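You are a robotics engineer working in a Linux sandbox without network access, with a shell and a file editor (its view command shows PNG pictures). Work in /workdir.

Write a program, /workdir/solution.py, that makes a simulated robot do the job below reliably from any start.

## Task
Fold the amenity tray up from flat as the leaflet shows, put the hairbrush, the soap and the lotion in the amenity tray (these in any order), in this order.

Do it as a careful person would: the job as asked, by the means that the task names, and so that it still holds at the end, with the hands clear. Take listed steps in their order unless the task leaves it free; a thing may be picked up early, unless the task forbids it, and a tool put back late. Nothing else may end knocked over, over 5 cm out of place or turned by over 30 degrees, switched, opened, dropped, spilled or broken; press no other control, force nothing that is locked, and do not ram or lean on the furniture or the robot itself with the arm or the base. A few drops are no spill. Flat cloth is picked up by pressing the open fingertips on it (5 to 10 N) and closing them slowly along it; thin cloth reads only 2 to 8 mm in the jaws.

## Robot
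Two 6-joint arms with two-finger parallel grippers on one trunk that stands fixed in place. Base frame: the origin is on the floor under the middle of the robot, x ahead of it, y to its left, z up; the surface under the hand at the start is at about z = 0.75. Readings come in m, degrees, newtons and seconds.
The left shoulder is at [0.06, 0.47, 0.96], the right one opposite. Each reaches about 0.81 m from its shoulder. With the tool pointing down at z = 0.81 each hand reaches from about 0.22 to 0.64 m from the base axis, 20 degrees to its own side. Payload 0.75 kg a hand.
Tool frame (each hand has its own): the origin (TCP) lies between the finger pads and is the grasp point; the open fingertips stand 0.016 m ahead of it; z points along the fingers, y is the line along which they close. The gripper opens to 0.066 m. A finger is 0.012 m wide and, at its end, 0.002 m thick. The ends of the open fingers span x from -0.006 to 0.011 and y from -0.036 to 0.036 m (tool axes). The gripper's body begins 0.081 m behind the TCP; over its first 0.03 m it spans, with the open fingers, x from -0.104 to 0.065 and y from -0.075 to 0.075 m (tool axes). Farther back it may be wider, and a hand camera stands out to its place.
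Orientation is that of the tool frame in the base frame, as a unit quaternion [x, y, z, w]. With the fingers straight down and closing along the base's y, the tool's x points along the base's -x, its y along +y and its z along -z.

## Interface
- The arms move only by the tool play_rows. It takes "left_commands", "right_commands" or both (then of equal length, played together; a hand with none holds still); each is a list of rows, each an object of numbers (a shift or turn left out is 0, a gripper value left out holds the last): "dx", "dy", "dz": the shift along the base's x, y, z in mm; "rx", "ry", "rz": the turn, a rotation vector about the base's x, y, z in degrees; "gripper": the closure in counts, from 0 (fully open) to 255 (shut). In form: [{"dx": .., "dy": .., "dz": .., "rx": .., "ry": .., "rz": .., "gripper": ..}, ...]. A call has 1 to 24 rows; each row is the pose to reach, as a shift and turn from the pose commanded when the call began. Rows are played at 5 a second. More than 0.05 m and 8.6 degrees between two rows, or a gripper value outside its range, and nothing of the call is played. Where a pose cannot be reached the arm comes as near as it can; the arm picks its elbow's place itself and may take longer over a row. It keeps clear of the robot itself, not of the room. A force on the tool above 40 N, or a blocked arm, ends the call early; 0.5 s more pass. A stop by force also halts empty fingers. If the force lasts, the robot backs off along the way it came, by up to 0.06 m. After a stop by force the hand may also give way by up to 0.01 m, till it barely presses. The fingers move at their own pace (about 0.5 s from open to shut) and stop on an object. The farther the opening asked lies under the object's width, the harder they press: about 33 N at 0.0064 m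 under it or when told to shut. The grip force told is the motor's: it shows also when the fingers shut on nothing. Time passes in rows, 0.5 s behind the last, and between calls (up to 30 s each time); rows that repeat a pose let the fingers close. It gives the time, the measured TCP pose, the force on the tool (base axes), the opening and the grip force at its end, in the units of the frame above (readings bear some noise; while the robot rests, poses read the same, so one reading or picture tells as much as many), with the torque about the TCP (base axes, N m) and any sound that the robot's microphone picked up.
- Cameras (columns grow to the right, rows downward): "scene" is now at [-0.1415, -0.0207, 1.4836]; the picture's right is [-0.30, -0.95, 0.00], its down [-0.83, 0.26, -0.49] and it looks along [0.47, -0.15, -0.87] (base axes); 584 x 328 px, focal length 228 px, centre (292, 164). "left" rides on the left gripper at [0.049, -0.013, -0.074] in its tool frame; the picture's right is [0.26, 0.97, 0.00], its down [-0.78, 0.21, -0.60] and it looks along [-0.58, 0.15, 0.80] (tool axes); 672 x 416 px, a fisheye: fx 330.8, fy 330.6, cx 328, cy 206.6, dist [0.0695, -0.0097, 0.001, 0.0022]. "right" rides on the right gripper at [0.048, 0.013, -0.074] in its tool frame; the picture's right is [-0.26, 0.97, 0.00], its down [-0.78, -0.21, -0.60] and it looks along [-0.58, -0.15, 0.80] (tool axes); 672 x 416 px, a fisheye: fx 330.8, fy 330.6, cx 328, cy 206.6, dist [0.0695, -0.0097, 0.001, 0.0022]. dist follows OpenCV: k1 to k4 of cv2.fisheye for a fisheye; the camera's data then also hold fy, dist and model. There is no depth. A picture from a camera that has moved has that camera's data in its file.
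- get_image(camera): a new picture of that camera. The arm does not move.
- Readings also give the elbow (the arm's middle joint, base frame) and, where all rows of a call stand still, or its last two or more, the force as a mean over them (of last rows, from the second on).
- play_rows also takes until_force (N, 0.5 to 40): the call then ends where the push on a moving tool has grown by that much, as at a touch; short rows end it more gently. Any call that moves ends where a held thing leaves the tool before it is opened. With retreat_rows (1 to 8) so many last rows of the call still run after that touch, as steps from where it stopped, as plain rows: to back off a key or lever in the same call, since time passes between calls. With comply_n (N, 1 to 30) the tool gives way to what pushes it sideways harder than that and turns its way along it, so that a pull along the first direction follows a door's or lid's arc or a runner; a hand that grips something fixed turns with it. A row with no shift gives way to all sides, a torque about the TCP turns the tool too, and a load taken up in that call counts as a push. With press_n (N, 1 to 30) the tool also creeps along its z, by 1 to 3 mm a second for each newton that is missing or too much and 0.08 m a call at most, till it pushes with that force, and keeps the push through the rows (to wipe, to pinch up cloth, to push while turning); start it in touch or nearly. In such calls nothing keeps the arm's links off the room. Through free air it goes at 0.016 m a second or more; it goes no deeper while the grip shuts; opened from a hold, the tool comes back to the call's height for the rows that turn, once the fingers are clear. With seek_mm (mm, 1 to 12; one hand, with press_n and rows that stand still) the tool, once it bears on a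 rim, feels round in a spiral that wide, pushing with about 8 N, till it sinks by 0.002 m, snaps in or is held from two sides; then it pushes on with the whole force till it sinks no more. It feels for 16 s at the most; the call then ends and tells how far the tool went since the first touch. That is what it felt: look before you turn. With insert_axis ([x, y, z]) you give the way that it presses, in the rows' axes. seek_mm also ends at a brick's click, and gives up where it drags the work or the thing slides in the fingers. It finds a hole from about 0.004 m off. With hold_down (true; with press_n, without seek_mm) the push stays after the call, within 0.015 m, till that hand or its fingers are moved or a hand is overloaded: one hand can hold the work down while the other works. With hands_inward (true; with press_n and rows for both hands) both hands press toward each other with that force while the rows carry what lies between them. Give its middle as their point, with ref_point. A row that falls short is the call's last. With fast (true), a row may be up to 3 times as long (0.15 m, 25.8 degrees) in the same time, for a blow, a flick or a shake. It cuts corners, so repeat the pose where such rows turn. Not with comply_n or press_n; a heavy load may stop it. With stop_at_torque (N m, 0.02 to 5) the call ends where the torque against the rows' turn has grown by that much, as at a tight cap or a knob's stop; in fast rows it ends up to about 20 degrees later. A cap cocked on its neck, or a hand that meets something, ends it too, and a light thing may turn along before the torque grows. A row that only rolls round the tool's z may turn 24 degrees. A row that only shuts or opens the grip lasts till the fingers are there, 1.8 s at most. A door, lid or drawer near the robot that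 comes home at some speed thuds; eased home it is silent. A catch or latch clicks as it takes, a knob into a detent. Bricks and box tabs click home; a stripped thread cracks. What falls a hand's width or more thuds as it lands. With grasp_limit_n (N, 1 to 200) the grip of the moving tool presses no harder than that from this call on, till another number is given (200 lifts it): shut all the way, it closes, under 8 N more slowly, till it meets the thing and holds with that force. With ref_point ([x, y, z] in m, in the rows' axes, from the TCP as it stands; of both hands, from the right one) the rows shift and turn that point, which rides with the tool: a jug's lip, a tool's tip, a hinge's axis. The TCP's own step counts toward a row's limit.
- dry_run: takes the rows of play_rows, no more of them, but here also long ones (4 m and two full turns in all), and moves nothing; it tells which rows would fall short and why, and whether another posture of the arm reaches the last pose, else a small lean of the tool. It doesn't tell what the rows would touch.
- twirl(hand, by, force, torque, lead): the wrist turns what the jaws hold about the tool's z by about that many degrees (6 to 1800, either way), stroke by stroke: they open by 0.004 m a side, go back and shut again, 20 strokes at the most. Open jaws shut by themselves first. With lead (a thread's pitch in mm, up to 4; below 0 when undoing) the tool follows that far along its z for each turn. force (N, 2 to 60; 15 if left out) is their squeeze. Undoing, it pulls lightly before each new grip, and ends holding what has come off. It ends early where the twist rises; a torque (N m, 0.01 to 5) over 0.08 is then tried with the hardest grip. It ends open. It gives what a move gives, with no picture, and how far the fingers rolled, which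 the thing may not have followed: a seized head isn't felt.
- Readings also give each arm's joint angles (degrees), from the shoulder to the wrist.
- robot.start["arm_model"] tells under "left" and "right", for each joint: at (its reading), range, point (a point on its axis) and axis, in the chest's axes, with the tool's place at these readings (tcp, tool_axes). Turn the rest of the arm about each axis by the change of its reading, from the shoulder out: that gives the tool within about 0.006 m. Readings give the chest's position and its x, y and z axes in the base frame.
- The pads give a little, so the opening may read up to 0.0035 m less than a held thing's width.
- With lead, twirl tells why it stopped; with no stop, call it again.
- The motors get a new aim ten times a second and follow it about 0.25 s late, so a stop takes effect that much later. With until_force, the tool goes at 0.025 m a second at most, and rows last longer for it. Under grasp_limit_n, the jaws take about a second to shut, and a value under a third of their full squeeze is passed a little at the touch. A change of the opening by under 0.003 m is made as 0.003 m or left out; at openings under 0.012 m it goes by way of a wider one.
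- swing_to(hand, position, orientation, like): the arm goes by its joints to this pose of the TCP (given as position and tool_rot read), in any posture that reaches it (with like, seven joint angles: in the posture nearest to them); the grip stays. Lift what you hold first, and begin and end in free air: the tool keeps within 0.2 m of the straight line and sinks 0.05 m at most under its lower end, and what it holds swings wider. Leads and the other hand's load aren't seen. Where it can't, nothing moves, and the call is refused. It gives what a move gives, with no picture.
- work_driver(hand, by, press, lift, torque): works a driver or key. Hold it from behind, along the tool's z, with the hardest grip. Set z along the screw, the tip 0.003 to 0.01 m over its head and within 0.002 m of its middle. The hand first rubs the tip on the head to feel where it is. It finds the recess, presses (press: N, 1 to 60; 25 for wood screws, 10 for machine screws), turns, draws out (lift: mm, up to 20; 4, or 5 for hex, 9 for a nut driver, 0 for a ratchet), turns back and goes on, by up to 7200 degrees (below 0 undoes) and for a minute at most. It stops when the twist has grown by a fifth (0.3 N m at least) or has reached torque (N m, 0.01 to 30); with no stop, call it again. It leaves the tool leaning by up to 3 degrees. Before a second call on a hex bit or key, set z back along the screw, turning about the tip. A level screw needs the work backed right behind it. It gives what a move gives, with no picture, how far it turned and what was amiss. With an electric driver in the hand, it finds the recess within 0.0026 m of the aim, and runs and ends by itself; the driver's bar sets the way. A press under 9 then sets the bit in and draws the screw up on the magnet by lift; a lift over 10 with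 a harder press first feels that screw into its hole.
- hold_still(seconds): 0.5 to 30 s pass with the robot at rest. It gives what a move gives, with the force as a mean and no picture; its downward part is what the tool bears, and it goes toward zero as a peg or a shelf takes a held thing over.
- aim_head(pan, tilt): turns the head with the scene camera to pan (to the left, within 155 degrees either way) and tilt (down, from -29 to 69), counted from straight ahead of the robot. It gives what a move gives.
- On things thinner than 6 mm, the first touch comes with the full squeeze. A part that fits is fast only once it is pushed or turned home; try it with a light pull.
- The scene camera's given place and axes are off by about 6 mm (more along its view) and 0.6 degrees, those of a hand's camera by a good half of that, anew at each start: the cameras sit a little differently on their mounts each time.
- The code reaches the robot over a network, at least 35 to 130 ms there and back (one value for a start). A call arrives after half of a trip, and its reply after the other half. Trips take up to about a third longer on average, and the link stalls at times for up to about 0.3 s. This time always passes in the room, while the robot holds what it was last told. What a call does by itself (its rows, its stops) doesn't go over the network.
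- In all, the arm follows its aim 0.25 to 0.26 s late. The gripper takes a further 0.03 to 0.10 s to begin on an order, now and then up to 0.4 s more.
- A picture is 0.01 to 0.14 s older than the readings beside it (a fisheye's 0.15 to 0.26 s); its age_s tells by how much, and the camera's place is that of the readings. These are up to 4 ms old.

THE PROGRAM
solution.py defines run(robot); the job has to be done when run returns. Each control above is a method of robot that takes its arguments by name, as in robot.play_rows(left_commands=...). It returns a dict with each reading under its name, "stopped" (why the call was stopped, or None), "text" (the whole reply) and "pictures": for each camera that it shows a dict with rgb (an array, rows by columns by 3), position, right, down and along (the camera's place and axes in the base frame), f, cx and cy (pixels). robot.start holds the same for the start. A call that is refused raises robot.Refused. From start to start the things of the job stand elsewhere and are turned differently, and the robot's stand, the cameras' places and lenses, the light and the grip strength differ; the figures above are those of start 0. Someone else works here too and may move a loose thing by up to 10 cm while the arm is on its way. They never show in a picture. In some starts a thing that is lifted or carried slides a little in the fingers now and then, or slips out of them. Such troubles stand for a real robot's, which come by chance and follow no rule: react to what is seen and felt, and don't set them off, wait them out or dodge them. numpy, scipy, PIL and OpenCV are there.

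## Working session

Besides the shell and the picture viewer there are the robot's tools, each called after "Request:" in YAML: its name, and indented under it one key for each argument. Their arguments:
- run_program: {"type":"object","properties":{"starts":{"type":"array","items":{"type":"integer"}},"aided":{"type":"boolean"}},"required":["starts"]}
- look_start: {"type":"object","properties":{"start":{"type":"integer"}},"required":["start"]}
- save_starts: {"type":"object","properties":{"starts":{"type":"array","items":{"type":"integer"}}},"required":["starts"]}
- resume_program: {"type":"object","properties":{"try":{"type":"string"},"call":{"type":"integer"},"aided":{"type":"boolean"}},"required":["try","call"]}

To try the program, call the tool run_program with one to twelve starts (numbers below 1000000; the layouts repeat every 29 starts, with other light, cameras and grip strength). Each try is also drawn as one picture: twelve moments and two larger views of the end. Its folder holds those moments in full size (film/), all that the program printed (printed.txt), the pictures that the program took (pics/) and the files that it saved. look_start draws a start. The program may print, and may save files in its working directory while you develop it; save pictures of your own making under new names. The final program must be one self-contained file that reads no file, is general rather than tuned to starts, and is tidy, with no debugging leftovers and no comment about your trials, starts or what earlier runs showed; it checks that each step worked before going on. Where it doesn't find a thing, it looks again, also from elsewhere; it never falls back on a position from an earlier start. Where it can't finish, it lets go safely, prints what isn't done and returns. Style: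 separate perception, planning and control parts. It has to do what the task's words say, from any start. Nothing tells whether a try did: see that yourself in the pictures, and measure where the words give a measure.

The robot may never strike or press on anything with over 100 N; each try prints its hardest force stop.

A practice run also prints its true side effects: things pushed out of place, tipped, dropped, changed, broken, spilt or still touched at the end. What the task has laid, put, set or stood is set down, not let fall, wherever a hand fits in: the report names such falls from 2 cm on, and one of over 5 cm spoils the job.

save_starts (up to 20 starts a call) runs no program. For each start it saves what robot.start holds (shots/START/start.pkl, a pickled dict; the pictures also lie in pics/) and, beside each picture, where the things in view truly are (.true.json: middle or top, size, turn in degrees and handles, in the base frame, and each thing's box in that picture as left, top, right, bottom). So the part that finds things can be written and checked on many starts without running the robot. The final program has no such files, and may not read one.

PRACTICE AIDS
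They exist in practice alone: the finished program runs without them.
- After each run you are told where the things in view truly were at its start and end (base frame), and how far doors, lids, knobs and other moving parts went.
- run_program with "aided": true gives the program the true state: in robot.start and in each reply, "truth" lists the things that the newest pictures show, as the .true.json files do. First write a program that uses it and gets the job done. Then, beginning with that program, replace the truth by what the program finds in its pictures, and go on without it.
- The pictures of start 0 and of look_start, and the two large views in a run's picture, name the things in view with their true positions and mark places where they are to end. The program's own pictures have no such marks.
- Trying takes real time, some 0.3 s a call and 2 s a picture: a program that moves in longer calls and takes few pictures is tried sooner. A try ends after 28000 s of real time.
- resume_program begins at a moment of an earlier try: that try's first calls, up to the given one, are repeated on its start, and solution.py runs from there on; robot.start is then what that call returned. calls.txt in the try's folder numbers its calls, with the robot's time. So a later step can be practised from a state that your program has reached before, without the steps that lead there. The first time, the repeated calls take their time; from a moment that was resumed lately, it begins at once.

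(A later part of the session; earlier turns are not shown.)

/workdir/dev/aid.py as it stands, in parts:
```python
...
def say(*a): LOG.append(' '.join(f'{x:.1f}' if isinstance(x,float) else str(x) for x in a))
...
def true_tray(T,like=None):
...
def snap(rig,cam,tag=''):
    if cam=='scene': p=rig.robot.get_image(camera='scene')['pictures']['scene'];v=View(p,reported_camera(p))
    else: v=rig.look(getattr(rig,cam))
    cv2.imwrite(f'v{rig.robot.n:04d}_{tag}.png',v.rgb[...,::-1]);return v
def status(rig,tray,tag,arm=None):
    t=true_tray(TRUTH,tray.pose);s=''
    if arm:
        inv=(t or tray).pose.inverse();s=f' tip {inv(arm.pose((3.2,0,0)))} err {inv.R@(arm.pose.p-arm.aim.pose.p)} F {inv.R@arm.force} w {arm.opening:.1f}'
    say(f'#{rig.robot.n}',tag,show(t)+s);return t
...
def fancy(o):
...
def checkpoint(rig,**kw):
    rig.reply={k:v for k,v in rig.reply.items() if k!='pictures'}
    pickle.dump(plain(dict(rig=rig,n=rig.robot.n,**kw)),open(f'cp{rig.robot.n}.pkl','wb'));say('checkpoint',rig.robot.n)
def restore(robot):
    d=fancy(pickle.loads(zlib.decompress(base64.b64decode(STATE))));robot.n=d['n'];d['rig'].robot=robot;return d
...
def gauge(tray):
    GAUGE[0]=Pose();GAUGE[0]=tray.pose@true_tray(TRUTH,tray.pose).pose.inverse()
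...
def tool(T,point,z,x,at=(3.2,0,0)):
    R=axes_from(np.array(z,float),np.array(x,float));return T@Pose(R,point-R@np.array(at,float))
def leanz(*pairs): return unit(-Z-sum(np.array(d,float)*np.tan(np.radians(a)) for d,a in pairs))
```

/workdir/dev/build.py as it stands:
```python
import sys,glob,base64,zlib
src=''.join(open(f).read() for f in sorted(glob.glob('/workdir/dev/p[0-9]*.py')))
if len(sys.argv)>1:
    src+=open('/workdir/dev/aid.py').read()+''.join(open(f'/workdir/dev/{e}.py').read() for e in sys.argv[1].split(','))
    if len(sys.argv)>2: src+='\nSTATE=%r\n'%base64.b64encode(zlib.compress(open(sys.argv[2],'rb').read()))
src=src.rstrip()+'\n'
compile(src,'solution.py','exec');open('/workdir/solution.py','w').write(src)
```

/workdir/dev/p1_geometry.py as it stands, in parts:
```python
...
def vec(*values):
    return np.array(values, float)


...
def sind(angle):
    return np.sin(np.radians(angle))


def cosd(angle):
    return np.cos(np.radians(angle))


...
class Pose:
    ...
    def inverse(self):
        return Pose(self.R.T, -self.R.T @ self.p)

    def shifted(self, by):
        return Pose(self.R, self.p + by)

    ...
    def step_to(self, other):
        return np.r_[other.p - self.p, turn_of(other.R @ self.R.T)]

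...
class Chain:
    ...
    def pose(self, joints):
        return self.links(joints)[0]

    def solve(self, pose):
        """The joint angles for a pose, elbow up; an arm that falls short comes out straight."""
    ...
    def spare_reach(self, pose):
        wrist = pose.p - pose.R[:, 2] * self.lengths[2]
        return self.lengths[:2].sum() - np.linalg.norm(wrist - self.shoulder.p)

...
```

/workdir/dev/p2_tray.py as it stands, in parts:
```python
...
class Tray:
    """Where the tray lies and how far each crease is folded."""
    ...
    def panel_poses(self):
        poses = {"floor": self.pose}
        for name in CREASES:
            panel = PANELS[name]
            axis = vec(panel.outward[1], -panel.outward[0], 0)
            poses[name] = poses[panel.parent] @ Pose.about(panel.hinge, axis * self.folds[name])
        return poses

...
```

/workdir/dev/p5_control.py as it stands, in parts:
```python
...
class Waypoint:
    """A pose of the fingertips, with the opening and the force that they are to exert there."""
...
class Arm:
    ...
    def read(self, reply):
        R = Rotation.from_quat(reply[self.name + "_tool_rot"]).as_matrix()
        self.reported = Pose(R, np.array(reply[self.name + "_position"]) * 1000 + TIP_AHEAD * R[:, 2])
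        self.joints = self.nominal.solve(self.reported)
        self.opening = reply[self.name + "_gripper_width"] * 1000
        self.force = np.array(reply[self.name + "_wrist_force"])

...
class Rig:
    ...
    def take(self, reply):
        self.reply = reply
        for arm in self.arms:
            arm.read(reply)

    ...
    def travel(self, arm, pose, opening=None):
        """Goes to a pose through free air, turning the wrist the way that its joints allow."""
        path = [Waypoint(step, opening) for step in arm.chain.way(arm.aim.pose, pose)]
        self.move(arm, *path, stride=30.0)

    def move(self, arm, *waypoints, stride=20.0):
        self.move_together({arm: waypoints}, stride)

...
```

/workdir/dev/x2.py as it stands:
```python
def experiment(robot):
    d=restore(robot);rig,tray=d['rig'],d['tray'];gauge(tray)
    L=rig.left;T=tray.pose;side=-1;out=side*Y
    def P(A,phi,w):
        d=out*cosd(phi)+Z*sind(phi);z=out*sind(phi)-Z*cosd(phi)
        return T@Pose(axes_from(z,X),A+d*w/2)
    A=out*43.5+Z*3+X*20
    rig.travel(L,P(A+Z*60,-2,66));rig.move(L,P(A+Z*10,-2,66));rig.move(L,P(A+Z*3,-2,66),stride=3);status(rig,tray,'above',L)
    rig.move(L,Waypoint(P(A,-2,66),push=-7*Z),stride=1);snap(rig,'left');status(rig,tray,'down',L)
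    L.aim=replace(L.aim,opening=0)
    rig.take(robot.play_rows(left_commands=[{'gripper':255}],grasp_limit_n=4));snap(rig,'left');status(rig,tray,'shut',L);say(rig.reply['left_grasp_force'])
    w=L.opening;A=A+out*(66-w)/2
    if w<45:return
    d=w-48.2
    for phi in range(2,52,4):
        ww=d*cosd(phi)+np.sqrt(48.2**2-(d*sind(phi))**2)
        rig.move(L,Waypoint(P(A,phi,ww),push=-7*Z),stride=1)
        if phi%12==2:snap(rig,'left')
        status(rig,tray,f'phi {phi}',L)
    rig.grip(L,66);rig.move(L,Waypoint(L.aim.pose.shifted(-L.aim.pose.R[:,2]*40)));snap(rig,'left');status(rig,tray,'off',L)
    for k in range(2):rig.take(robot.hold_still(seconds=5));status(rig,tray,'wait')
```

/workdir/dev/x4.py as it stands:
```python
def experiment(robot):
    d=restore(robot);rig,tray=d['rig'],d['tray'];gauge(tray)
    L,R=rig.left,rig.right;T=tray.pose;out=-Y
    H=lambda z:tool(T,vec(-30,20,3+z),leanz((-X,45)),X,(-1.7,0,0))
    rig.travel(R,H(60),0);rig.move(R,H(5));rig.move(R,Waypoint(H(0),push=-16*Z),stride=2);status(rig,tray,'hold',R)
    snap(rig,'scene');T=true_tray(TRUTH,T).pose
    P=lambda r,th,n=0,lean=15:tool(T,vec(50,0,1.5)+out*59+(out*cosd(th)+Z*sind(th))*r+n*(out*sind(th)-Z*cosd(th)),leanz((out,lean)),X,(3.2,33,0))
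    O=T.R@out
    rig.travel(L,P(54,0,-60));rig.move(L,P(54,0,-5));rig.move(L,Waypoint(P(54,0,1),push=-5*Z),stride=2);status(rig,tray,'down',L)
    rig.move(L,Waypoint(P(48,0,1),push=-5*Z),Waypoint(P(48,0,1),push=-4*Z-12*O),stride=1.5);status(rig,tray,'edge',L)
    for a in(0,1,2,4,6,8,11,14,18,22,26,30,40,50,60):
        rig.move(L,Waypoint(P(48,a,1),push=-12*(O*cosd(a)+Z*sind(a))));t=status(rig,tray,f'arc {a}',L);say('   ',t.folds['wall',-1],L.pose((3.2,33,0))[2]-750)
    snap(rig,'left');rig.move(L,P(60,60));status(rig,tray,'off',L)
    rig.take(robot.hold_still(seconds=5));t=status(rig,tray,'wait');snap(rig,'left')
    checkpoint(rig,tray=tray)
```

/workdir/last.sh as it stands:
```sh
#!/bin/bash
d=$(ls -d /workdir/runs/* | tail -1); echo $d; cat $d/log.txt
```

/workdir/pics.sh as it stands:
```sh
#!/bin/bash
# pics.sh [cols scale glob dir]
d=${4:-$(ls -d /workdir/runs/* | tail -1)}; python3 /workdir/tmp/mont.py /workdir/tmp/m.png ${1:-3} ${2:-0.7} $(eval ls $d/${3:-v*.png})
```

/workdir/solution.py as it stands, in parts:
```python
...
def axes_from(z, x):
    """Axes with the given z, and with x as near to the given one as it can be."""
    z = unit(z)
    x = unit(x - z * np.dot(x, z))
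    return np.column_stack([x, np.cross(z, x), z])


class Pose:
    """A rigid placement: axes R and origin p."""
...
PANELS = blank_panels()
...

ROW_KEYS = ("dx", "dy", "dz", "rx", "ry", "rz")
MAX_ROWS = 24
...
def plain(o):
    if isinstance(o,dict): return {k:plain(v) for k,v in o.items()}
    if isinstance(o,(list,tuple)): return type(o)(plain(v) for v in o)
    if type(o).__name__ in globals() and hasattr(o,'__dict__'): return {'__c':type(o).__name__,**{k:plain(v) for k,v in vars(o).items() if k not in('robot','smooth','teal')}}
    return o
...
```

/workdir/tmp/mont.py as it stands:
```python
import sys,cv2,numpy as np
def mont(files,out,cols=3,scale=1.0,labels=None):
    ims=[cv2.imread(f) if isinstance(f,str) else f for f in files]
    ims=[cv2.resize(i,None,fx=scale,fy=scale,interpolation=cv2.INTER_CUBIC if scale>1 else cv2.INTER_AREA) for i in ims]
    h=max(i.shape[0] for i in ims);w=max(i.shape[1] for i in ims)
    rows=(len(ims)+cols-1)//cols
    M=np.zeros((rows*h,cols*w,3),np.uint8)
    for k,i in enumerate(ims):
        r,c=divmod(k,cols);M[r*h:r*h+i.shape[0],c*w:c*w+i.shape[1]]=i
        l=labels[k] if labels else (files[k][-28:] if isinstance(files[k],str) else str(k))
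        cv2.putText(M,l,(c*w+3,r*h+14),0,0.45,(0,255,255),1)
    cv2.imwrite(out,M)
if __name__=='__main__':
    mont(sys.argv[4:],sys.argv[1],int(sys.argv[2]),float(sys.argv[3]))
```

```bash
cd /workdir; ./last.sh; ./pics.sh 3 0.66
```

```text
/workdir/runs/015_start22
('wall', -1) 25 58
  phi -2.6 ang 0.2 B r 46.9 z 0.9 A -15.2 z 3.8 w 62.2 G 8.2 F [-5.2 -6.9 12.1]
  phi 0 ang 2.8 B r 46.9 z 1.0 A -15.3 z 3.8 w 62.2 G 8.1 F [-5.3 -5.3 12.2]
  phi 2 ang 5.9 B r 47.0 z 0.9 A -15.0 z 3.7 w 61.9 G 7.4 F [-6.1 -5.9 12.5]
  phi 4 ang 8.2 B r 47.1 z 0.8 A -15.0 z 3.5 w 61.9 G 7.3 F [-5.1 -4.4 12.4]
  phi 6 ang 9.4 B r 47.2 z 1.7 A -14.0 z 3.8 w 60.8 G 5.9 F [-5.7 -4.5 12.5]
  phi 8 ang 11.7 B r 47.4 z 1.9 A -14.0 z 3.7 w 60.8 G 5.2 F [-4.7 -4.1 13. ]
  phi 10 ang -0.0 B r 42.9 z 13.4 A -14.0 z 3.9 w 57.7 G 0.0 F [-3.9 -2.7 13.5]
#49 off [339.8 10.8 86.0] W 0,0 +(e 0,0 o 0,-0,-0) -(e 0,0 o 0,0,nan) tip [ 23.6 -64.8  67.2] err [ 1.   0.3 -2.3] F [-1.8 -0.4 -0.3] w 65.5
('wall', -1) 28 50
  phi -2.6 ang 0.3 B r 46.7 z 0.9 A -9.5 z 3.6 w 56.3 G 12.6 F [-2.3 -2.4 14.2]
  phi 0 ang 3.0 B r 46.8 z 1.0 A -9.5 z 3.7 w 56.3 G 12.2 F [-4.4 -6.1 13.4]
  phi 3 ang 6.7 B r 47.1 z 0.9 A -9.4 z 3.7 w 56.3 G 12.1 F [-7.  -7.4 11.9]
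  phi 6 ang 10.4 B r 47.0 z 0.8 A -9.4 z 3.7 w 56.0 G 11.7 F [-5.1 -6.4 13. ]
  phi 10 ang -0.0 B r 42.2 z 12.0 A -6.4 z 3.8 w 49.3 G 0.1 F [-3.7 -4.9 13.1]
#63 off [333.5 13.4 86.4] W 0,0 +(e 0,0 o 0,-0,-0) -(e 0,0 o 0,0,nan) tip [ 22.3 -70.7  67.3] err [ 1.7  0.8 -2.2] F [-0.4 -1.5 -2.7] w 66.1
('ear', 1, -1) 20 59
  phi -2.6 ang 0.1 B r 56.2 z 0.9 A -4.2 z 3.5 w 60.5 G 2.6 F [ 5.8  4.7 18.7]
  phi 0 ang 1.2 B r 54.6 z 2.5 A -4.0 z 3.7 w 58.5 G 0.0 F [ 5.6  6.  19.5]
  phi 3 ang 1.2 B r 54.1 z 5.7 A -4.1 z 3.7 w 58.2 G 0.1 F [ 5.4  5.8 19.2]
  phi 6 ang 1.2 B r 53.6 z 8.5 A -4.4 z 3.7 w 58.2 G 0.2 F [ 5.9  5.4 18.9]
#77 off [334.5 12.3 86.4] W 0,-0 +(e 0,1 o 0,-0,-0) -(e nan,0 o nan,nan,-0) tip [112.7 -74.   67.5] err [-0.8 -0.2 -0.4] F [-0.   0.1 -1.1] w 66.1
checkpoint 77
```

```bash
cd /workdir
cat > dev/x7.py <<'EOF'
def experiment(robot):
    d=restore(robot);rig,tray=d['rig'],d['tray'];gauge(tray)
    L,R=rig.left,rig.right;T=tray.pose;out=-Y;key=('wall',-1)
    H=lambda z:tool(T,vec(0,25,3+z),leanz((-X,45)),X,(-1.7,0,0))
    rig.travel(R,H(60),0);rig.move(R,H(5));rig.move(R,Waypoint(H(0),push=-22*Z),stride=2);status(rig,tray,'hold',R)
    snap(rig,'scene');T=true_tray(TRUTH,T).pose
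    P=lambda r,th,n=0,lean=40:tool(T,vec(5,0,1.5)+out*59+(out*cosd(th)+Z*sind(th))*r+n*(out*sind(th)-Z*cosd(th)),leanz((out,lean)),X,(3.2,33,0))
    O=T.R@out
    def rep(tag):
        t=true_tray(TRUTH,T);b=t.panel_poses()[key].inverse()(L.pose((3.2,33,0)))
        say(tag,f'ang {t.folds[key]:.1f} B r {b@out-59:.1f} z {b[2]:.1f} err',T.R.T@(L.pose.p-L.aim.pose.p),'F',T.R.T@L.force,'tray',T.step_to(t.pose)[[0,1,5]],t.tilt)
    rig.travel(L,P(54,0,-60));rig.move(L,P(54,0,-5));rig.move(L,Waypoint(P(54,0,0.2),push=-15*Z),stride=2);snap(rig,'left');rep('down')
    rig.move(L,Waypoint(P(48,0,0.2),push=-15*Z-8*O),stride=1.5);rep('edge')
    rig.move(L,Waypoint(P(47,0,0.2),push=-15*Z-16*O),stride=1.5);rep('edge2')
    for a,f,dn in((0,10,5),(0,8,0),(3,8,0),(6,8,0),(10,8,0),(15,6,0),(20,6,0),(25,4,0),(30,4,0)):
        rig.move(L,Waypoint(P(47,a,0.2),push=-f*O-dn*Z));rep(f'arc {a}')
    snap(rig,'left')
    if true_tray(TRUTH,T).folds[key]>10:
      rig.move(L,P(42,30,1.5));rep('in');at=30
      for top in(30,60,90,120):
        for a in range(at+15,top+1,15): rig.move(L,P(42,a-7,1.5),P(42,a,1.5));rep(f'arc {a}')
        snap(rig,'left')
        for a in range(top-10,5,-10):
            rig.move(L,P(42,a,1.5));rep(f'  back {a}');at=a
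            if true_tray(TRUTH,T).folds[key]>a+4:break
    snap(rig,'left');rig.take(robot.hold_still(seconds=10));rep('wait')
    checkpoint(rig,tray=tray)
EOF
python3 dev/build.py x7 runs/009_start22/cp33.pkl
```

```text
(no output)
```

Request:
resume_program:
  try: "009_start22"
  call: 33
  aided: true

```text
start 22: the program ran to its end; ended at 80 s after 5 calls; force stops 0; side effects: amenity is still touched; picture: runs/016_start22/film.png
truly, at the start (base frame, m): amenity tray middle [0.337, 0.013, 0.751], turned 85.0 degrees; hairbrush middle [0.303, -0.313, 0.768], turned -116.0 degrees; amenity tray inside top [0.333, 0.013, 0.753], turned 85.0 degrees; soap middle [0.395, -0.314, 0.769], turned -116.0 degrees; lotion middle [0.355, -0.394, 0.795], turned -116.0 degrees; amenity tray front wall middle [0.42, 0.006, 0.751], turned to -0.0 degrees (shut 90.0, open 0.0); amenity tray back wall middle [0.255, 0.02, 0.751], turned to -0.0 degrees (shut 90.0, open 0.0); amenity tray right outer wall middle [0.347, 0.135, 0.751], turned to 0.0 degrees (shut 90.0, open 0.0); amenity tray left outer wall middle [0.328, -0.109, 0.751], turned to 0.0 degrees (shut 90.0, open 0.0); amenity tray right front ear middle [0.429, 0.127, 0.751], turned to 0.0 degrees (shut 90.0, open 0.0); amenity tray right wall top middle [0.349, 0.162, 0.751], turned to -0.0 degrees (shut 90.0, open 0.0); amenity tray left front ear middle [0.409, -0.114, 0.751], turned to -0.0 degrees (shut 90.0, open 0.0); amenity tray right back ear middle [0.266, 0.14, 0.751], turned to -0.0 degrees (shut 90.0, open 0.0); amenity tray left wall top middle [0.325, -0.136, 0.751], turned to -0.0 degrees (shut 90.0, open 0.0); amenity tray left back ear middle [0.246, -0.101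, 0.751], turned to 0.0 degrees (shut 90.0, open 0.0); toiletries board middle [0.346, -0.334, 0.754], turned -116.0 degrees
truly, at the end (base frame, m): amenity tray middle [0.338, 0.014, 0.751], turned 85.0 degrees; hairbrush middle [0.303, -0.313, 0.768], turned -116.0 degrees; amenity tray inside top [0.334, 0.014, 0.753], turned 85.0 degrees; soap middle [0.395, -0.314, 0.769], turned -116.0 degrees; lotion middle [0.355, -0.394, 0.795], turned -116.0 degrees; amenity tray back wall middle [0.255, 0.02, 0.752], turned to 0.0 degrees (shut 90.0, open 0.0); amenity tray front wall middle [0.421, 0.007, 0.752], turned to 0.0 degrees (shut 90.0, open 0.0); amenity tray left outer wall middle [0.328, -0.108, 0.752], turned to 0.0 degrees (shut 90.0, open 0.0); amenity tray left back ear middle [0.247, -0.1, 0.752], turned to 0.0 degrees (shut 90.0, open 0.0); amenity tray right outer wall middle [0.348, 0.136, 0.752], turned to 0.0 degrees (shut 90.0, open 0.0); amenity tray left wall top middle [0.326, -0.136, 0.752], turned to -0.0 degrees (shut 90.0, open 0.0); amenity tray right back ear middle [0.266, 0.141, 0.752], turned to 0.0 degrees (shut 90.0, open 0.0); amenity tray left front ear middle [0.41, -0.113, 0.752], turned to 0.0 degrees (shut 90.0, open 0.0); amenity tray right wall top middle [0.35, 0.163, 0.752], turned to -0.0 degrees (shut 90.0, open 0.0); amenity tray left inner wall middle [0.324, -0.162, 0.752], turned to -0.0 degrees (shut 90.0, open 0.0); amenity tray right front ear middle [0.429, 0.127, 0.752], turned to 0.0 degrees (shut 90.0, open 0.0)
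truly, parts that move: amenity tray front wall turns from 90 (shut) to 0 (open) degrees: -0 at the start, -0 to -0 on the way, 0 at the end; amenity tray back wall turns from 90 (shut) to 0 (open) degrees: -0 at the start, -0 to -0 on the way, 0 at the end; amenity tray right outer wall turns from 90 (shut) to 0 (open) degrees: 0 at the start, 0 to 0 on the way, 0 at the end; amenity tray left outer wall turns from 90 (shut) to 0 (open) degrees: 0 at the start, 0 to 0 on the way, 0 at the end; amenity tray right front ear turns from 90 (shut) to 0 (open) degrees: 0 at the start, 0 to 0 on the way, 0 at the end; amenity tray right wall top turns from 90 (shut) to 0 (open) degrees: -0 at the start, -0 to -0 on the way, -0 at the end; amenity tray left front ear turns from 90 (shut) to 0 (open) degrees: -0 at the start, -0 to -0 on the way, 0 at the end; amenity tray right back ear turns from 90 (shut) to 0 (open) degrees: -0 at the start, -0 to -0 on the way, 0 at the end
```

```bash
cd /workdir; ./last.sh; ./pics.sh 3 0.66
```

```text
/workdir/runs/016_start22
#37 hold [340.6 11.5 85.7] W 0,0 +(e 0,0 o 0,-0,nan) -(e 0,0 o 0,-0,-0) tip [ 3.4 27.4  7.9] err [0.9 1.7 1.4] F [-7.6  3.9 21.8] w 0.0
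Traceback (most recent call last):
  File "solution.py", line 766, in run
    try: experiment(Spy(robot))
         ~~~~~~~~~~^^^^^^^^^^^^
  File "solution.py", line 807, in experiment
    rig.travel(L,P(54,0,-60));rig.move(L,P(54,0,-5));rig.move(L,Waypoint(P(54,0,0.2),push=-15*Z),stride=2);snap(rig,'left');rep('down')
    ~~~~~~~~~~^^^^^^^^^^^^^^^
  File "solution.py", line 664, in travel
    self.move(arm, *path, stride=30.0)
    ~~~~~~~~~^^^^^^^^^^^^^^^^^^^^^^^^^
  File "solution.py", line 667, in move
    self.move_together({arm: waypoints}, stride)
    ~~~~~~~~~~~~~~~~~~^^^^^^^^^^^^^^^^^^^^^^^^^^
  File "solution.py", line 674, in move_together
    raise Setback(f"the {arm.name} arm cannot follow the path")
<run_path>.Setback: the left arm cannot follow the path
```

```bash
cd /workdir; cat > tmp/env.py <<'EOF'
import sys,glob,pickle
exec(''.join(open(f).read() for f in sorted(glob.glob('/workdir/dev/p[0-9]*.py')))+open('/workdir/dev/aid.py').read())
def load_cp(f): return fancy(pickle.load(open(f,'rb')))
EOF
cat > tmp/t.py <<'EOF'
exec(open('/workdir/tmp/env.py').read())
d=load_cp('runs/009_start22/cp33.pkl');rig,tray=d['rig'],d['tray'];L=rig.left;T=tray.pose;out=-Y
for lean,al,x in((40,0,5),(30,0,5),(30,0,60),(35,15,30),(35,25,5),(40,25,5),(40,35,5)):
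  P=lambda r,th,n=0:tool(T,vec(x,0,1.5)+out*59+(out*cosd(th)+Z*sind(th))*r+n*(out*sind(th)-Z*cosd(th)),leanz((out,lean),(X,al)),X,(3.2,33,0))
  print(lean,al,x,[round(L.chain.spare_reach(p)) for p in(P(54,0,-60),P(54,0),P(42,120))],L.chain.solve(P(54,0)))
print(L.chain.limits.T)
import json
for s in range(29):
    t={}
    for c in('scene','left','right'): t.update({x['name']:x for x in json.load(open(f'shots/{s}/pics/000_{c}.true.json'))['things']})
    f=lambda n:'%4.0f %4.0f %4.0f'%(t[n]['centre'][0]*1000,t[n]['centre'][1]*1000,t[n]['yaw']) if n in t else '      -       '
    print(s,'|',f('amenity tray'),'|',f('toiletries board'),'|',f('folding leaflet'))
EOF
python3 tmp/t.py
```

```text
40 0 5 [-88, -88, -31] [ 43.9  80.5  11.7  25.2 118.3 -41.3]
30 0 5 [-63, -61, -7] [ 45.8  79.2  11.7  18.5 111.8 -42.1]
30 0 60 [-29, -27, 31] [ 42.   79.2  11.7  17.  113.  -46. ]
35 15 30 [-31, -29, 30] [ 40.   80.2  11.7  29.5 108.3 -43.1]
35 25 5 [-23, -22, 38] [ 39.8  80.9  11.7  35.7 101.9 -41.9]
40 25 5 [-39, -39, 23] [ 39.3  81.5  11.7  38.  106.  -40.4]
40 35 5 [-15, -16, 47] [ 37.5  82.5  11.7  43.5 100.3 -41.1]
[[-175. -104.    2. -175. -105. -175.]
 [ 175.   70.  178.  175.  126.  175.]]
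0 |  470  234 -136 |  408 -283  112 |  635 -217  -89
1 |  473   91   79 |  394 -341   -4 |  631 -361  -92
2 |  399  109  -56 |  331 -281   90 |  545 -340  -90
3 |  457  166  156 |  414 -245 -114 |  645 -240  -90
4 |  341  205 -141 |  314 -202  103 |  522 -211  -89
5 |  326  117 -100 |  357 -201  155 |       -       
6 |  439  111  -41 |  314 -343  -84 |  540 -294  -90
7 |  505   67   96 |  493 -327   97 |  745 -290  -90
8 |  350  288  -91 |  318 -110  106 |  539 -222  -91
9 |  525  177  -84 |  452 -196  171 |       -       
10 |  435   53   86 |  433 -260   -6 |       -       
11 |  324   33 -127 |       -        |  545 -340  -90
12 |  489   83  -82 |  455 -345 -105 |  664 -315  -91
13 |  521  185   14 |  446 -130   -1 |       -       
14 |  557  207 -120 |  471 -165   98 |       -       
15 |  552  193   84 |  457 -218 -107 |       -       
16 |  399  246   67 |  345 -124   93 |       -       
17 |  396  113   65 |  361 -218  -72 |  583 -287  -93
18 |  529  222  -86 |  453 -139   98 |       -       
19 |  511  139   82 |  468 -335  -11 |       -       
20 |  487  126  -75 |  496 -215    0 |       -       
21 |  550  228   22 |  441 -112  -56 |  680 -227  -89
22 |  337   13   85 |  346 -334 -116 |       -       
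23 |  445  144  -90 |  373 -205  -66 |  595 -290  -90
24 |  463  127   79 |  426 -307 -105 |       -       
25 |  543  230 -110 |  464 -132 -119 |       -       
26 |  353   73   38 |       -        |       -       
27 |  310  128  117 |       -        |       -       
28 |  442  222   82 |  407 -235  -25 |  645 -240  -90
```

```bash
cd /workdir; python3 - <<'EOF'
s=open('dev/x7.py').read()
s=s.replace("    H=lambda z:tool(T,vec(0,25","""    D=lambda z:tool(T,vec(0,0,3+z),-Z,X);dy=Y*130
    rig.travel(L,D(60),66);rig.move(L,D(5));rig.move(L,Waypoint(D(0),push=-12*Z),stride=2);rig.move(L,Waypoint(D(0).shifted(dy),push=-12*Z),stride=10);rig.move(L,D(5).shifted(dy),D(100).shifted(dy+Y*60))
    snap(rig,'scene');T=true_tray(TRUTH,T).pose;tray=Tray(T);checkpoint(rig,tray=tray)
    H=lambda z:tool(T,vec(0,25""").replace("lean=40","lean=37")
open('dev/x7.py','w').write(s)
EOF
cat > tmp/t.py <<'EOF'
exec(open('/workdir/tmp/env.py').read())
d=load_cp('runs/009_start22/cp33.pkl');rig,tray=d['rig'],d['tray'];L=rig.left;T=tray.pose.shifted(Y*130);out=-Y
P=lambda r,th,n=0:tool(T,vec(5,0,1.5)+out*59+(out*cosd(th)+Z*sind(th))*r+n*(out*sind(th)-Z*cosd(th)),leanz((out,37)),X,(3.2,33,0))
print([round(L.chain.spare_reach(p)) for p in(P(54,0,-60),P(54,0),P(42,120))],L.chain.solve(P(54,0)))
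print(rig.right.chain.spare_reach(tool(T,vec(0,25,3),leanz((-X,45)),X,(-1.7,0,0))))
EOF
python3 tmp/t.py
```

```text
[1, 3, 66] [ 35.5  75.1  22.3  17.5 114.7 -53.1]
81.48642605540806
```

```bash
cd /workdir; sed -i 's/dy=Y\*130/dy=Y*170/' dev/x7.py; python3 dev/build.py x7 runs/009_start22/cp33.pkl
```

```text
(no output)
```

Request:
resume_program:
  try: "009_start22"
  call: 33
  aided: true

```text
start 22: the program ran to its end; ended at 95 s after 12 calls; force stops 0; side effects: amenity is still touched; picture: runs/017_start22/film.png
truly, at the start (base frame, m): amenity tray middle [0.337, 0.013, 0.751], turned 85.0 degrees; hairbrush middle [0.303, -0.313, 0.768], turned -116.0 degrees; amenity tray inside top [0.333, 0.013, 0.753], turned 85.0 degrees; soap middle [0.395, -0.314, 0.769], turned -116.0 degrees; lotion middle [0.355, -0.394, 0.795], turned -116.0 degrees; amenity tray front wall middle [0.42, 0.006, 0.751], turned to -0.0 degrees (shut 90.0, open 0.0); amenity tray back wall middle [0.255, 0.02, 0.751], turned to -0.0 degrees (shut 90.0, open 0.0); amenity tray right outer wall middle [0.347, 0.135, 0.751], turned to 0.0 degrees (shut 90.0, open 0.0); amenity tray left outer wall middle [0.328, -0.109, 0.751], turned to 0.0 degrees (shut 90.0, open 0.0); amenity tray right front ear middle [0.429, 0.127, 0.751], turned to 0.0 degrees (shut 90.0, open 0.0); amenity tray right wall top middle [0.349, 0.162, 0.751], turned to -0.0 degrees (shut 90.0, open 0.0); amenity tray left front ear middle [0.409, -0.114, 0.751], turned to -0.0 degrees (shut 90.0, open 0.0); amenity tray right back ear middle [0.266, 0.14, 0.751], turned to -0.0 degrees (shut 90.0, open 0.0); amenity tray left wall top middle [0.325, -0.136, 0.751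], turned to -0.0 degrees (shut 90.0, open 0.0); amenity tray left back ear middle [0.246, -0.101, 0.751], turned to 0.0 degrees (shut 90.0, open 0.0); toiletries board middle [0.346, -0.334, 0.754], turned -116.0 degrees
truly, at the end (base frame, m): amenity tray middle [0.336, 0.139, 0.751], turned 85.0 degrees; hairbrush middle [0.303, -0.313, 0.768], turned -116.0 degrees; amenity tray inside top [0.332, 0.139, 0.753], turned 85.0 degrees; soap middle [0.395, -0.314, 0.769], turned -116.0 degrees; amenity tray back wall middle [0.253, 0.146, 0.752], turned to 0.0 degrees (shut 90.0, open 0.0); amenity tray front wall middle [0.418, 0.132, 0.752], turned to 0.0 degrees (shut 90.0, open 0.0); amenity tray left outer wall middle [0.325, 0.017, 0.752], turned to 0.0 degrees (shut 90.0, open 0.0); amenity tray right outer wall middle [0.346, 0.261, 0.752], turned to 0.0 degrees (shut 90.0, open 0.0); amenity tray left back ear middle [0.244, 0.026, 0.752], turned to 0.0 degrees (shut 90.0, open 0.0); amenity tray right wall top middle [0.348, 0.288, 0.752], turned to 0.0 degrees (shut 90.0, open 0.0); amenity tray right inner wall middle [0.35, 0.315, 0.752], turned to 0.0 degrees (shut 90.0, open 0.0); amenity tray right back ear middle [0.264, 0.266, 0.752], turned to 0.0 degrees (shut 90.0, open 0.0); amenity tray left wall top middle [0.323, -0.01, 0.752], turned to -0.0 degrees (shut 90.0, open 0.0); amenity tray right front ear middle [0.427, 0.252, 0.752], turned to 0.0 degrees (shut 90.0, open 0.0); amenity tray left front ear middle [0.407, 0.012, 0.752], turned to 0.0 degrees (shut 90.0, open 0.0); amenity tray left inner wall middle [0.321, -0.037, 0.752], turned to -0.0 degrees (shut 90.0, open 0.0)
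truly, parts that move: amenity tray front wall turns from 90 (shut) to 0 (open) degrees: -0 at the start, -0 to -0 on the way, 0 at the end; amenity tray back wall turns from 90 (shut) to 0 (open) degrees: -0 at the start, -0 to -0 on the way, 0 at the end; amenity tray right outer wall turns from 90 (shut) to 0 (open) degrees: 0 at the start, 0 to 0 on the way, 0 at the end; amenity tray left outer wall turns from 90 (shut) to 0 (open) degrees: 0 at the start, 0 to 0 on the way, 0 at the end; amenity tray right front ear turns from 90 (shut) to 0 (open) degrees: 0 at the start, 0 to 0 on the way, 0 at the end; amenity tray right wall top turns from 90 (shut) to 0 (open) degrees: -0 at the start, -0 to -0 on the way, 0 at the end; amenity tray left front ear turns from 90 (shut) to 0 (open) degrees: -0 at the start, -0 to -0 on the way, 0 at the end; amenity tray right back ear turns from 90 (shut) to 0 (open) degrees: -0 at the start, -0 to -0 on the way, 0 at the end
```

```bash
cd /workdir; ./last.sh; ./pics.sh 3 0.66
```

```text
/workdir/runs/017_start22
checkpoint 40
#44 hold [337.4 136.7 85.4] W 0,0 +(e 0,0 o 0,0,0) -(e 0,0 o 0,-0,nan) tip [ 2.9 26.5  8.1] err [0.4 1.5 1.6] F [-8.7  2.3 20.6] w 0.0
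Traceback (most recent call last):
  File "solution.py", line 766, in run
    try: experiment(Spy(robot))
         ~~~~~~~~~~^^^^^^^^^^^^
  File "solution.py", line 810, in experiment
    rig.travel(L,P(54,0,-60));rig.move(L,P(54,0,-5));rig.move(L,Waypoint(P(54,0,0.2),push=-15*Z),stride=2);snap(rig,'left');rep('down')
    ~~~~~~~~~~^^^^^^^^^^^^^^^
  File "solution.py", line 664, in travel
    self.move(arm, *path, stride=30.0)
    ~~~~~~~~~^^^^^^^^^^^^^^^^^^^^^^^^^
  File "solution.py", line 667, in move
    self.move_together({arm: waypoints}, stride)
    ~~~~~~~~~~~~~~~~~~^^^^^^^^^^^^^^^^^^^^^^^^^^
  File "solution.py", line 674, in move_together
    raise Setback(f"the {arm.name} arm cannot follow the path")
<run_path>.Setback: the left arm cannot follow the path
```

```bash
cd /workdir; cat > dev/dry.py <<'EOF'
"""offline kinematic dry run of solution.py from its checkpoint (static truth)"""
import numpy as np,pickle,os
os.chdir('/workdir/tmp');G={'__name__':'sol'};exec(compile(open('/workdir/solution.py').read(),'solution.py','exec'),G)
class Fake:
    Refused=RuntimeError
    def __init__(s):
        s.start=pickle.load(open('/workdir/shots/22/start.pkl','rb'))
    def __getattr__(s,k):
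        def f(**kw):
            for key in('left_commands','right_commands'):
                last=np.zeros(6)
                for r in kw.get(key,[]):
                    v=np.array([r.get(q,0) for q in G['ROW_KEYS']]);d=np.linalg.norm(v[:3]-last[:3]);a=np.linalg.norm(G['turn_of'](G['turn'](v[3:])@G['turn'](last[3:]).T));last=v
                    assert d<50 and a<8.6,('row too long',d,a)
            return {**s.start,'stopped':None,'text':'','truth':None}
        return f
def take(self,reply):
    self.reply=reply
    for a in self.arms:a.joints=a.chain.solve(a.aim.pose);a.opening=a.aim.opening
G['Rig'].take=take
old=G['restore'];S={}
def restore(r):
    d=old(r);S['tray']=d['tray'];return d
def true_tray(T,like=None):
    t=G['Tray'](S['tray'].pose,{k:50.0 for k in G['CREASES']});t.tilt=0;return t
G['restore']=restore;G['true_tray']=true_tray
G['run'](Fake());t=open('log.txt').read();print(t[t.find('Traceback'):] if 'Traceback' in t or 'Error' in t or 'Setback' in t else 'dry ok') if 'Traceback' in t else print(t[-700:] if 'File "' in t else 'dry ok')
EOF
python3 - <<'EOF'
s=open('dev/x7.py').read()
a=s.index("    D=lambda");b=s.index("    H=lambda")
s=s[:a]+s[b:]
s=s.replace("vec(0,25,3+z)","vec(45,25,3+z)").replace("vec(5,0,1.5)","vec(50,0,1.5)").replace("lean=37","lean=35")
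open('dev/x7.py','w').write(s)
EOF
python3 dev/build.py x7 runs/017_start22/cp40.pkl; python3 dev/dry.py
```

```text
dry ok
```

Request:
resume_program:
  try: "017_start22"
  call: 40
  aided: true

```text
start 22: the program ran to its end; ended at 121 s after 23 calls; force stops 0; side effects: amenity is still touched; picture: runs/018_start22/film.png
truly, at the start (base frame, m): amenity tray middle [0.337, 0.013, 0.751], turned 85.0 degrees; hairbrush middle [0.303, -0.313, 0.768], turned -116.0 degrees; amenity tray inside top [0.333, 0.013, 0.753], turned 85.0 degrees; soap middle [0.395, -0.314, 0.769], turned -116.0 degrees; lotion middle [0.355, -0.394, 0.795], turned -116.0 degrees; amenity tray front wall middle [0.42, 0.006, 0.751], turned to -0.0 degrees (shut 90.0, open 0.0); amenity tray back wall middle [0.255, 0.02, 0.751], turned to -0.0 degrees (shut 90.0, open 0.0); amenity tray right outer wall middle [0.347, 0.135, 0.751], turned to 0.0 degrees (shut 90.0, open 0.0); amenity tray left outer wall middle [0.328, -0.109, 0.751], turned to 0.0 degrees (shut 90.0, open 0.0); amenity tray right front ear middle [0.429, 0.127, 0.751], turned to 0.0 degrees (shut 90.0, open 0.0); amenity tray right wall top middle [0.349, 0.162, 0.751], turned to -0.0 degrees (shut 90.0, open 0.0); amenity tray left front ear middle [0.409, -0.114, 0.751], turned to -0.0 degrees (shut 90.0, open 0.0); amenity tray right back ear middle [0.266, 0.14, 0.751], turned to -0.0 degrees (shut 90.0, open 0.0); amenity tray left wall top middle [0.325, -0.136, 0.751], turned to -0.0 degrees (shut 90.0, open 0.0); amenity tray left back ear middle [0.246, -0.101, 0.751], turned to 0.0 degrees (shut 90.0, open 0.0); toiletries board middle [0.346, -0.334, 0.754], turned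 -116.0 degrees
truly, at the end (base frame, m): amenity tray middle [0.335, 0.139, 0.751], turned 85.0 degrees; hairbrush middle [0.303, -0.313, 0.768], turned -116.0 degrees; amenity tray inside top [0.331, 0.14, 0.753], turned 85.0 degrees; soap middle [0.395, -0.314, 0.769], turned -116.0 degrees; lotion middle [0.355, -0.394, 0.795], turned -116.0 degrees; amenity tray back wall middle [0.252, 0.146, 0.752], turned to 0.0 degrees (shut 90.0, open 0.0); amenity tray front wall middle [0.417, 0.133, 0.752], turned to 0.4 degrees (shut 90.0, open 0.0); amenity tray right outer wall middle [0.344, 0.261, 0.752], turned to 0.1 degrees (shut 90.0, open 0.0); amenity tray right front ear middle [0.426, 0.253, 0.752], turned to 0.0 degrees (shut 90.0, open 0.0); amenity tray right back ear middle [0.263, 0.266, 0.752], turned to 0.0 degrees (shut 90.0, open 0.0); amenity tray right wall top middle [0.346, 0.289, 0.752], turned to 0.0 degrees (shut 90.0, open 0.0); amenity tray right inner wall middle [0.349, 0.315, 0.752], turned to -0.0 degrees (shut 90.0, open 0.0); amenity tray left outer wall middle [0.325, 0.017, 0.752], turned to 0.1 degrees (shut 90.0, open 0.0); amenity tray left back ear middle [0.243, 0.025, 0.752], turned to 0.0 degrees (shut 90.0, open 0.0); amenity tray left front ear middle [0.406, 0.012, 0.752], turned to 0.0 degrees (shut 90.0, open 0.0); left desk drawer middle [0.416, 0.235, 0.628], slid to 0.0 (shut 0.0, open 0.36)
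truly, parts that move: amenity tray front wall turns from 90 (shut) to 0 (open) degrees: -0 at the start, -0 to 1.3 on the way, 0.4 at the end; amenity tray back wall turns from 90 (shut) to 0 (open) degrees: -0 at the start, -0 to -0 on the way, 0 at the end; amenity tray right outer wall turns from 90 (shut) to 0 (open) degrees: 0 at the start, 0 to 0.1 on the way, 0.1 at the end; amenity tray left outer wall turns from 90 (shut) to 0 (open) degrees: 0 at the start, 0 to 0.1 on the way, 0.1 at the end; amenity tray right front ear turns from 90 (shut) to 0 (open) degrees: 0 at the start, 0 to 0 on the way, 0 at the end; amenity tray right wall top turns from 90 (shut) to 0 (open) degrees: -0 at the start, -0 to -0 on the way, 0 at the end; amenity tray left front ear turns from 90 (shut) to 0 (open) degrees: -0 at the start, -0 to -0 on the way, 0 at the end; amenity tray right back ear turns from 90 (shut) to 0 (open) degrees: -0 at the start, -0 to -0 on the way, 0 at the end
```

```bash
cd /workdir; ./last.sh; ./pics.sh 3 0.66
```

```text
/workdir/runs/018_start22
#44 hold [337.1 135.8 85.5] W 0,0 +(e 0,0 o 0,0,0) -(e 0,nan o 0,-0,nan) tip [49.  25.3  8.1] err [0.5 0.6 1.6] F [-5.2  0.5 20.5] w 0.0
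down ang 0.0 B r 55.5 z 1.7 err [ 1.  -1.6  0.3] F [ 1.9  3.3 15.2] tray [ 0.1 -0.  -0. ] 0
edge ang 0.0 B r 52.7 z 2.8 err [ 1.2 -4.6  1. ] F [ -4.2 -10.4   5.8] tray [ 0.2 -0.  -0.1] 0
edge2 ang 0.0 B r 48.8 z 2.6 err [ 1.2 -2.1  1.3] F [ -3.1 -13.    5.5] tray [ 0.2 -0.  -0.1] 0
arc 0 ang 0.0 B r 48.3 z 2.7 err [ 1.3 -1.3  1.4] F [-1.8 -8.7 -1. ] tray [0.1 0.3 0.1] 0
arc 0 ang 0.1 B r 48.3 z 2.6 err [ 1.3 -1.3  1.4] F [-3.6 -9.7 -2.7] tray [0.1 0.4 0.1] 0
arc 3 ang 1.3 B r 48.0 z 3.1 err [ 2.2 -0.4  0.5] F [-2.2 -9.1 -2.4] tray [-0.4  0.8  0.2] 0
arc 6 ang 0.4 B r 42.2 z 6.9 err [-0.9  5.1  1.5] F [-0.8 -2.5 -1.7] tray [-0.7  0.8  0.2] 0
arc 10 ang 0.4 B r 41.2 z 8.6 err [-1.9  5.6  0.1] F [-3.8 -6.2 -2.6] tray [-0.7  0.8  0.2] 0
arc 15 ang 0.4 B r 41.1 z 12.8 err [-1.9  5.   0.2] F [-3.  -6.1 -1.7] tray [-0.7  0.8  0.2] 0
arc 20 ang 0.4 B r 39.4 z 16.2 err [-1.2  5.5 -0.3] F [-3.5 -6.5 -2.5] tray [-0.7  0.8  0.2] 0
arc 25 ang 0.4 B r 39.8 z 21.5 err [-1.6  3.6  0.9] F [-2.7 -5.9 -3.3] tray [-0.7  0.8  0.2] 0
arc 30 ang 0.4 B r 38.2 z 24.5 err [-0.6  3.4  0.3] F [-3.2 -7.1 -2.2] tray [-0.7  0.8  0.2] 0
wait ang 0.4 B r 37.5 z 25.7 err [-1.1  4.1  1.5] F [-1.5 -3.5 -1.7] tray [-0.6  0.9  0.2] 0
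checkpoint 63
```

```bash
cd /workdir
cat > dev/x8.py <<'EOF'
def pinch_up(rig,L,tray,key,along,steps):
    T=true_tray(TRUTH,tray.pose).pose;pn=PANELS[key];out=pn.outward;h=pn.hinge*(1,1,0)+along
    r={'wall':47,'ear':54,'inner':45.4}[key[0]];xd=X if key[0]=='wall' else Y
    def P(dA,phi,hh=0,w=None):
        d=out*cosd(phi)+Z*sind(phi);z=out*sind(phi)-Z*cosd(phi)
        w=w or dA*cosd(phi)+np.sqrt(r**2-(dA*sind(phi))**2)
        return T@Pose(axes_from(z,xd),h-out*dA+Z*(3+hh)+d*w/2),w
    dA=66-r-3.5
    rig.travel(L,P(dA,-3,50,66)[0],66);rig.move(L,P(dA,-3,8,66)[0]);rig.move(L,P(dA,-3,0,66)[0],stride=3)
    rig.move(L,Waypoint(P(dA,-3,0,66)[0],push=-30*Z),stride=1);snap(rig,'left')
    say(key)
    for phi,N,close in steps:
        rig.move(L,Waypoint(P(dA-1,phi)[0],close,push=-N*Z),stride=3)
        t=true_tray(TRUTH,T);pp=t.panel_poses()[key].inverse();tips=[L.pose((3.2,s*L.opening/2,0)) for s in(1,-1)]
        A,B=sorted(tips,key=lambda p:(T.inverse()(p)-h)@out);b=pp(B)-h;a=t.pose.inverse()(A)-h
        say(f'  phi {phi} ang {t.folds[key]:.1f} B r {b@out:.1f} z {b[2]:.1f} A {a@out:.1f} z {a[2]:.1f} w {L.opening:.1f} G',rig.reply['left_grasp_force'],'F',T.R.T@L.force,T.step_to(t.pose)[[0,1,5]])
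        if phi>4 and t.folds[key]<1.5: break
    snap(rig,'left')
    rig.move(L,Waypoint(P(dA-1,phi,2)[0],66));rig.move(L,Waypoint(L.aim.pose.shifted(-L.aim.pose.R[:,2]*60)));snap(rig,'scene');status(rig,tray,'off',L)
def experiment(robot):
    d=restore(robot);rig,tray=d['rig'],d['tray'];gauge(tray)
    L=rig.left
    pinch_up(rig,L,tray,('wall',-1),X*20,[(-3,32,52),(0,40,52),(3,46,47),(6,48,47),(8,48,47),(10,48,47),(12,48,47),(15,48,47),(18,48,47),(22,48,47),(26,48,47),(30,48,47)])
    pinch_up(rig,L,tray,('ear',1,-1),-Y*78,[(-3,32,50),(0,40,50),(3,46,50),(6,48,50),(8,48,50),(10,48,50),(12,48,50),(15,48,50),(18,48,50),(22,48,50),(26,48,50),(30,48,50)])
    checkpoint(rig,tray=tray)
EOF
python3 dev/build.py x8 runs/017_start22/cp40.pkl; python3 dev/dry.py
```

```text
]*60)));snap(rig,'scene');status(rig,tray,'off',L)
    ~~~~~~~~^^^^^^^^^^^^^^^^^^^^^^^^^^^^^^^^^
  File "solution.py", line 667, in move
    self.move_together({arm: waypoints}, stride)
    ~~~~~~~~~~~~~~~~~~^^^^^^^^^^^^^^^^^^^^^^^^^^
  File "solution.py", line 679, in move_together
    self.take(self.robot.play_rows(**rows))
              ~~~~~~~~~~~~~~~~~~~~^^^^^^^^
  File "solution.py", line 731, in f
    s.n+=1;r=getattr(s.r,k)(**kw);s.note(r)
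             ~~~~~~~~~~~~~~^^^^^^
  File "/workdir/dev/dry.py", line 14, in f
    assert d<50 and a<8.6,('row too long',d,a)
           ^^^^^^^^^^^^^^
AssertionError: ('row too long', np.float64(51.667729760842256), np.float64(4.192037853856878))
```

Request:
resume_program:
  try: "017_start22"
  call: 40
  aided: true

```text
start 22: the program ran to its end; ended at 117 s after 33 calls; force stops 1, the hardest at 40 N; side effects: amenity front is still touched; picture: runs/019_start22/film.png
truly, at the start (base frame, m): amenity tray middle [0.337, 0.013, 0.751], turned 85.0 degrees; hairbrush middle [0.303, -0.313, 0.768], turned -116.0 degrees; amenity tray inside top [0.333, 0.013, 0.753], turned 85.0 degrees; soap middle [0.395, -0.314, 0.769], turned -116.0 degrees; lotion middle [0.355, -0.394, 0.795], turned -116.0 degrees; amenity tray front wall middle [0.42, 0.006, 0.751], turned to -0.0 degrees (shut 90.0, open 0.0); amenity tray back wall middle [0.255, 0.02, 0.751], turned to -0.0 degrees (shut 90.0, open 0.0); amenity tray right outer wall middle [0.347, 0.135, 0.751], turned to 0.0 degrees (shut 90.0, open 0.0); amenity tray left outer wall middle [0.328, -0.109, 0.751], turned to 0.0 degrees (shut 90.0, open 0.0); amenity tray right front ear middle [0.429, 0.127, 0.751], turned to 0.0 degrees (shut 90.0, open 0.0); amenity tray right wall top middle [0.349, 0.162, 0.751], turned to -0.0 degrees (shut 90.0, open 0.0); amenity tray left front ear middle [0.409, -0.114, 0.751], turned to -0.0 degrees (shut 90.0, open 0.0); amenity tray right back ear middle [0.266, 0.14, 0.751], turned to -0.0 degrees (shut 90.0, open 0.0); amenity tray left wall top middle [0.325, -0.136, 0.751], turned to -0.0 degrees (shut 90.0, open 0.0); amenity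 tray left back ear middle [0.246, -0.101, 0.751], turned to 0.0 degrees (shut 90.0, open 0.0); toiletries board middle [0.346, -0.334, 0.754], turned -116.0 degrees
truly, at the end (base frame, m): amenity tray middle [0.331, 0.142, 0.762], turned 87.0 degrees; hairbrush middle [0.303, -0.313, 0.768], turned -116.0 degrees; amenity tray inside top [0.327, 0.142, 0.764], turned 87.0 degrees; soap middle [0.395, -0.314, 0.769], turned -116.0 degrees; lotion middle [0.355, -0.394, 0.795], turned -116.0 degrees; amenity tray right front ear middle [0.419, 0.258, 0.752], turned to 0.4 degrees (shut 90.0, open 0.0); amenity tray right outer wall middle [0.338, 0.264, 0.763], turned to 1.8 degrees (shut 90.0, open 0.0); amenity tray right wall top middle [0.34, 0.291, 0.764], turned to 0.0 degrees (shut 90.0, open 0.0); amenity tray right inner wall middle [0.342, 0.318, 0.765], turned to 0.0 degrees (shut 90.0, open 0.0); amenity tray front wall middle [0.413, 0.137, 0.752], turned to 11.4 degrees (shut 90.0, open 0.0); left desk drawer middle [0.416, 0.235, 0.628], slid to 0.0 (shut 0.0, open 0.36); amenity tray right back ear middle [0.258, 0.267, 0.777], turned to 0.0 degrees (shut 90.0, open 0.0); amenity tray back wall middle [0.249, 0.146, 0.777], turned to 0.0 degrees (shut 90.0, open 0.0); toiletries board middle [0.346, -0.334, 0.754], turned -116.0 degrees; amenity tray left front ear middle [0.405, 0.017, 0.752], turned to 0.0 degrees (shut 90.0, open 0.0); amenity tray left outer wall middle [0.324, 0.019, 0.762], turned to 0.1 degrees (shut 90.0, open 0.0)
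truly, parts that move: amenity tray front wall turns from 90 (shut) to 0 (open) degrees: -0 at the start, -0 to 36.8 on the way, 11.4 at the end; amenity tray back wall turns from 90 (shut) to 0 (open) degrees: -0 at the start, -0 to -0 on the way, 0 at the end; amenity tray right outer wall turns from 90 (shut) to 0 (open) degrees: 0 at the start, 0 to 2.5 on the way, 1.8 at the end; amenity tray left outer wall turns from 90 (shut) to 0 (open) degrees: 0 at the start, 0 to 0.1 on the way, 0.1 at the end; amenity tray right front ear turns from 90 (shut) to 0 (open) degrees: 0 at the start, 0 to 13.3 on the way, 0.4 at the end; amenity tray right wall top turns from 90 (shut) to 0 (open) degrees: -0 at the start, -0 to -0 on the way, 0 at the end; amenity tray left front ear turns from 90 (shut) to 0 (open) degrees: -0 at the start, -0 to 0.1 on the way, 0 at the end; amenity tray right back ear turns from 90 (shut) to 0 (open) degrees: -0 at the start, -0 to -0 on the way, 0 at the end
```

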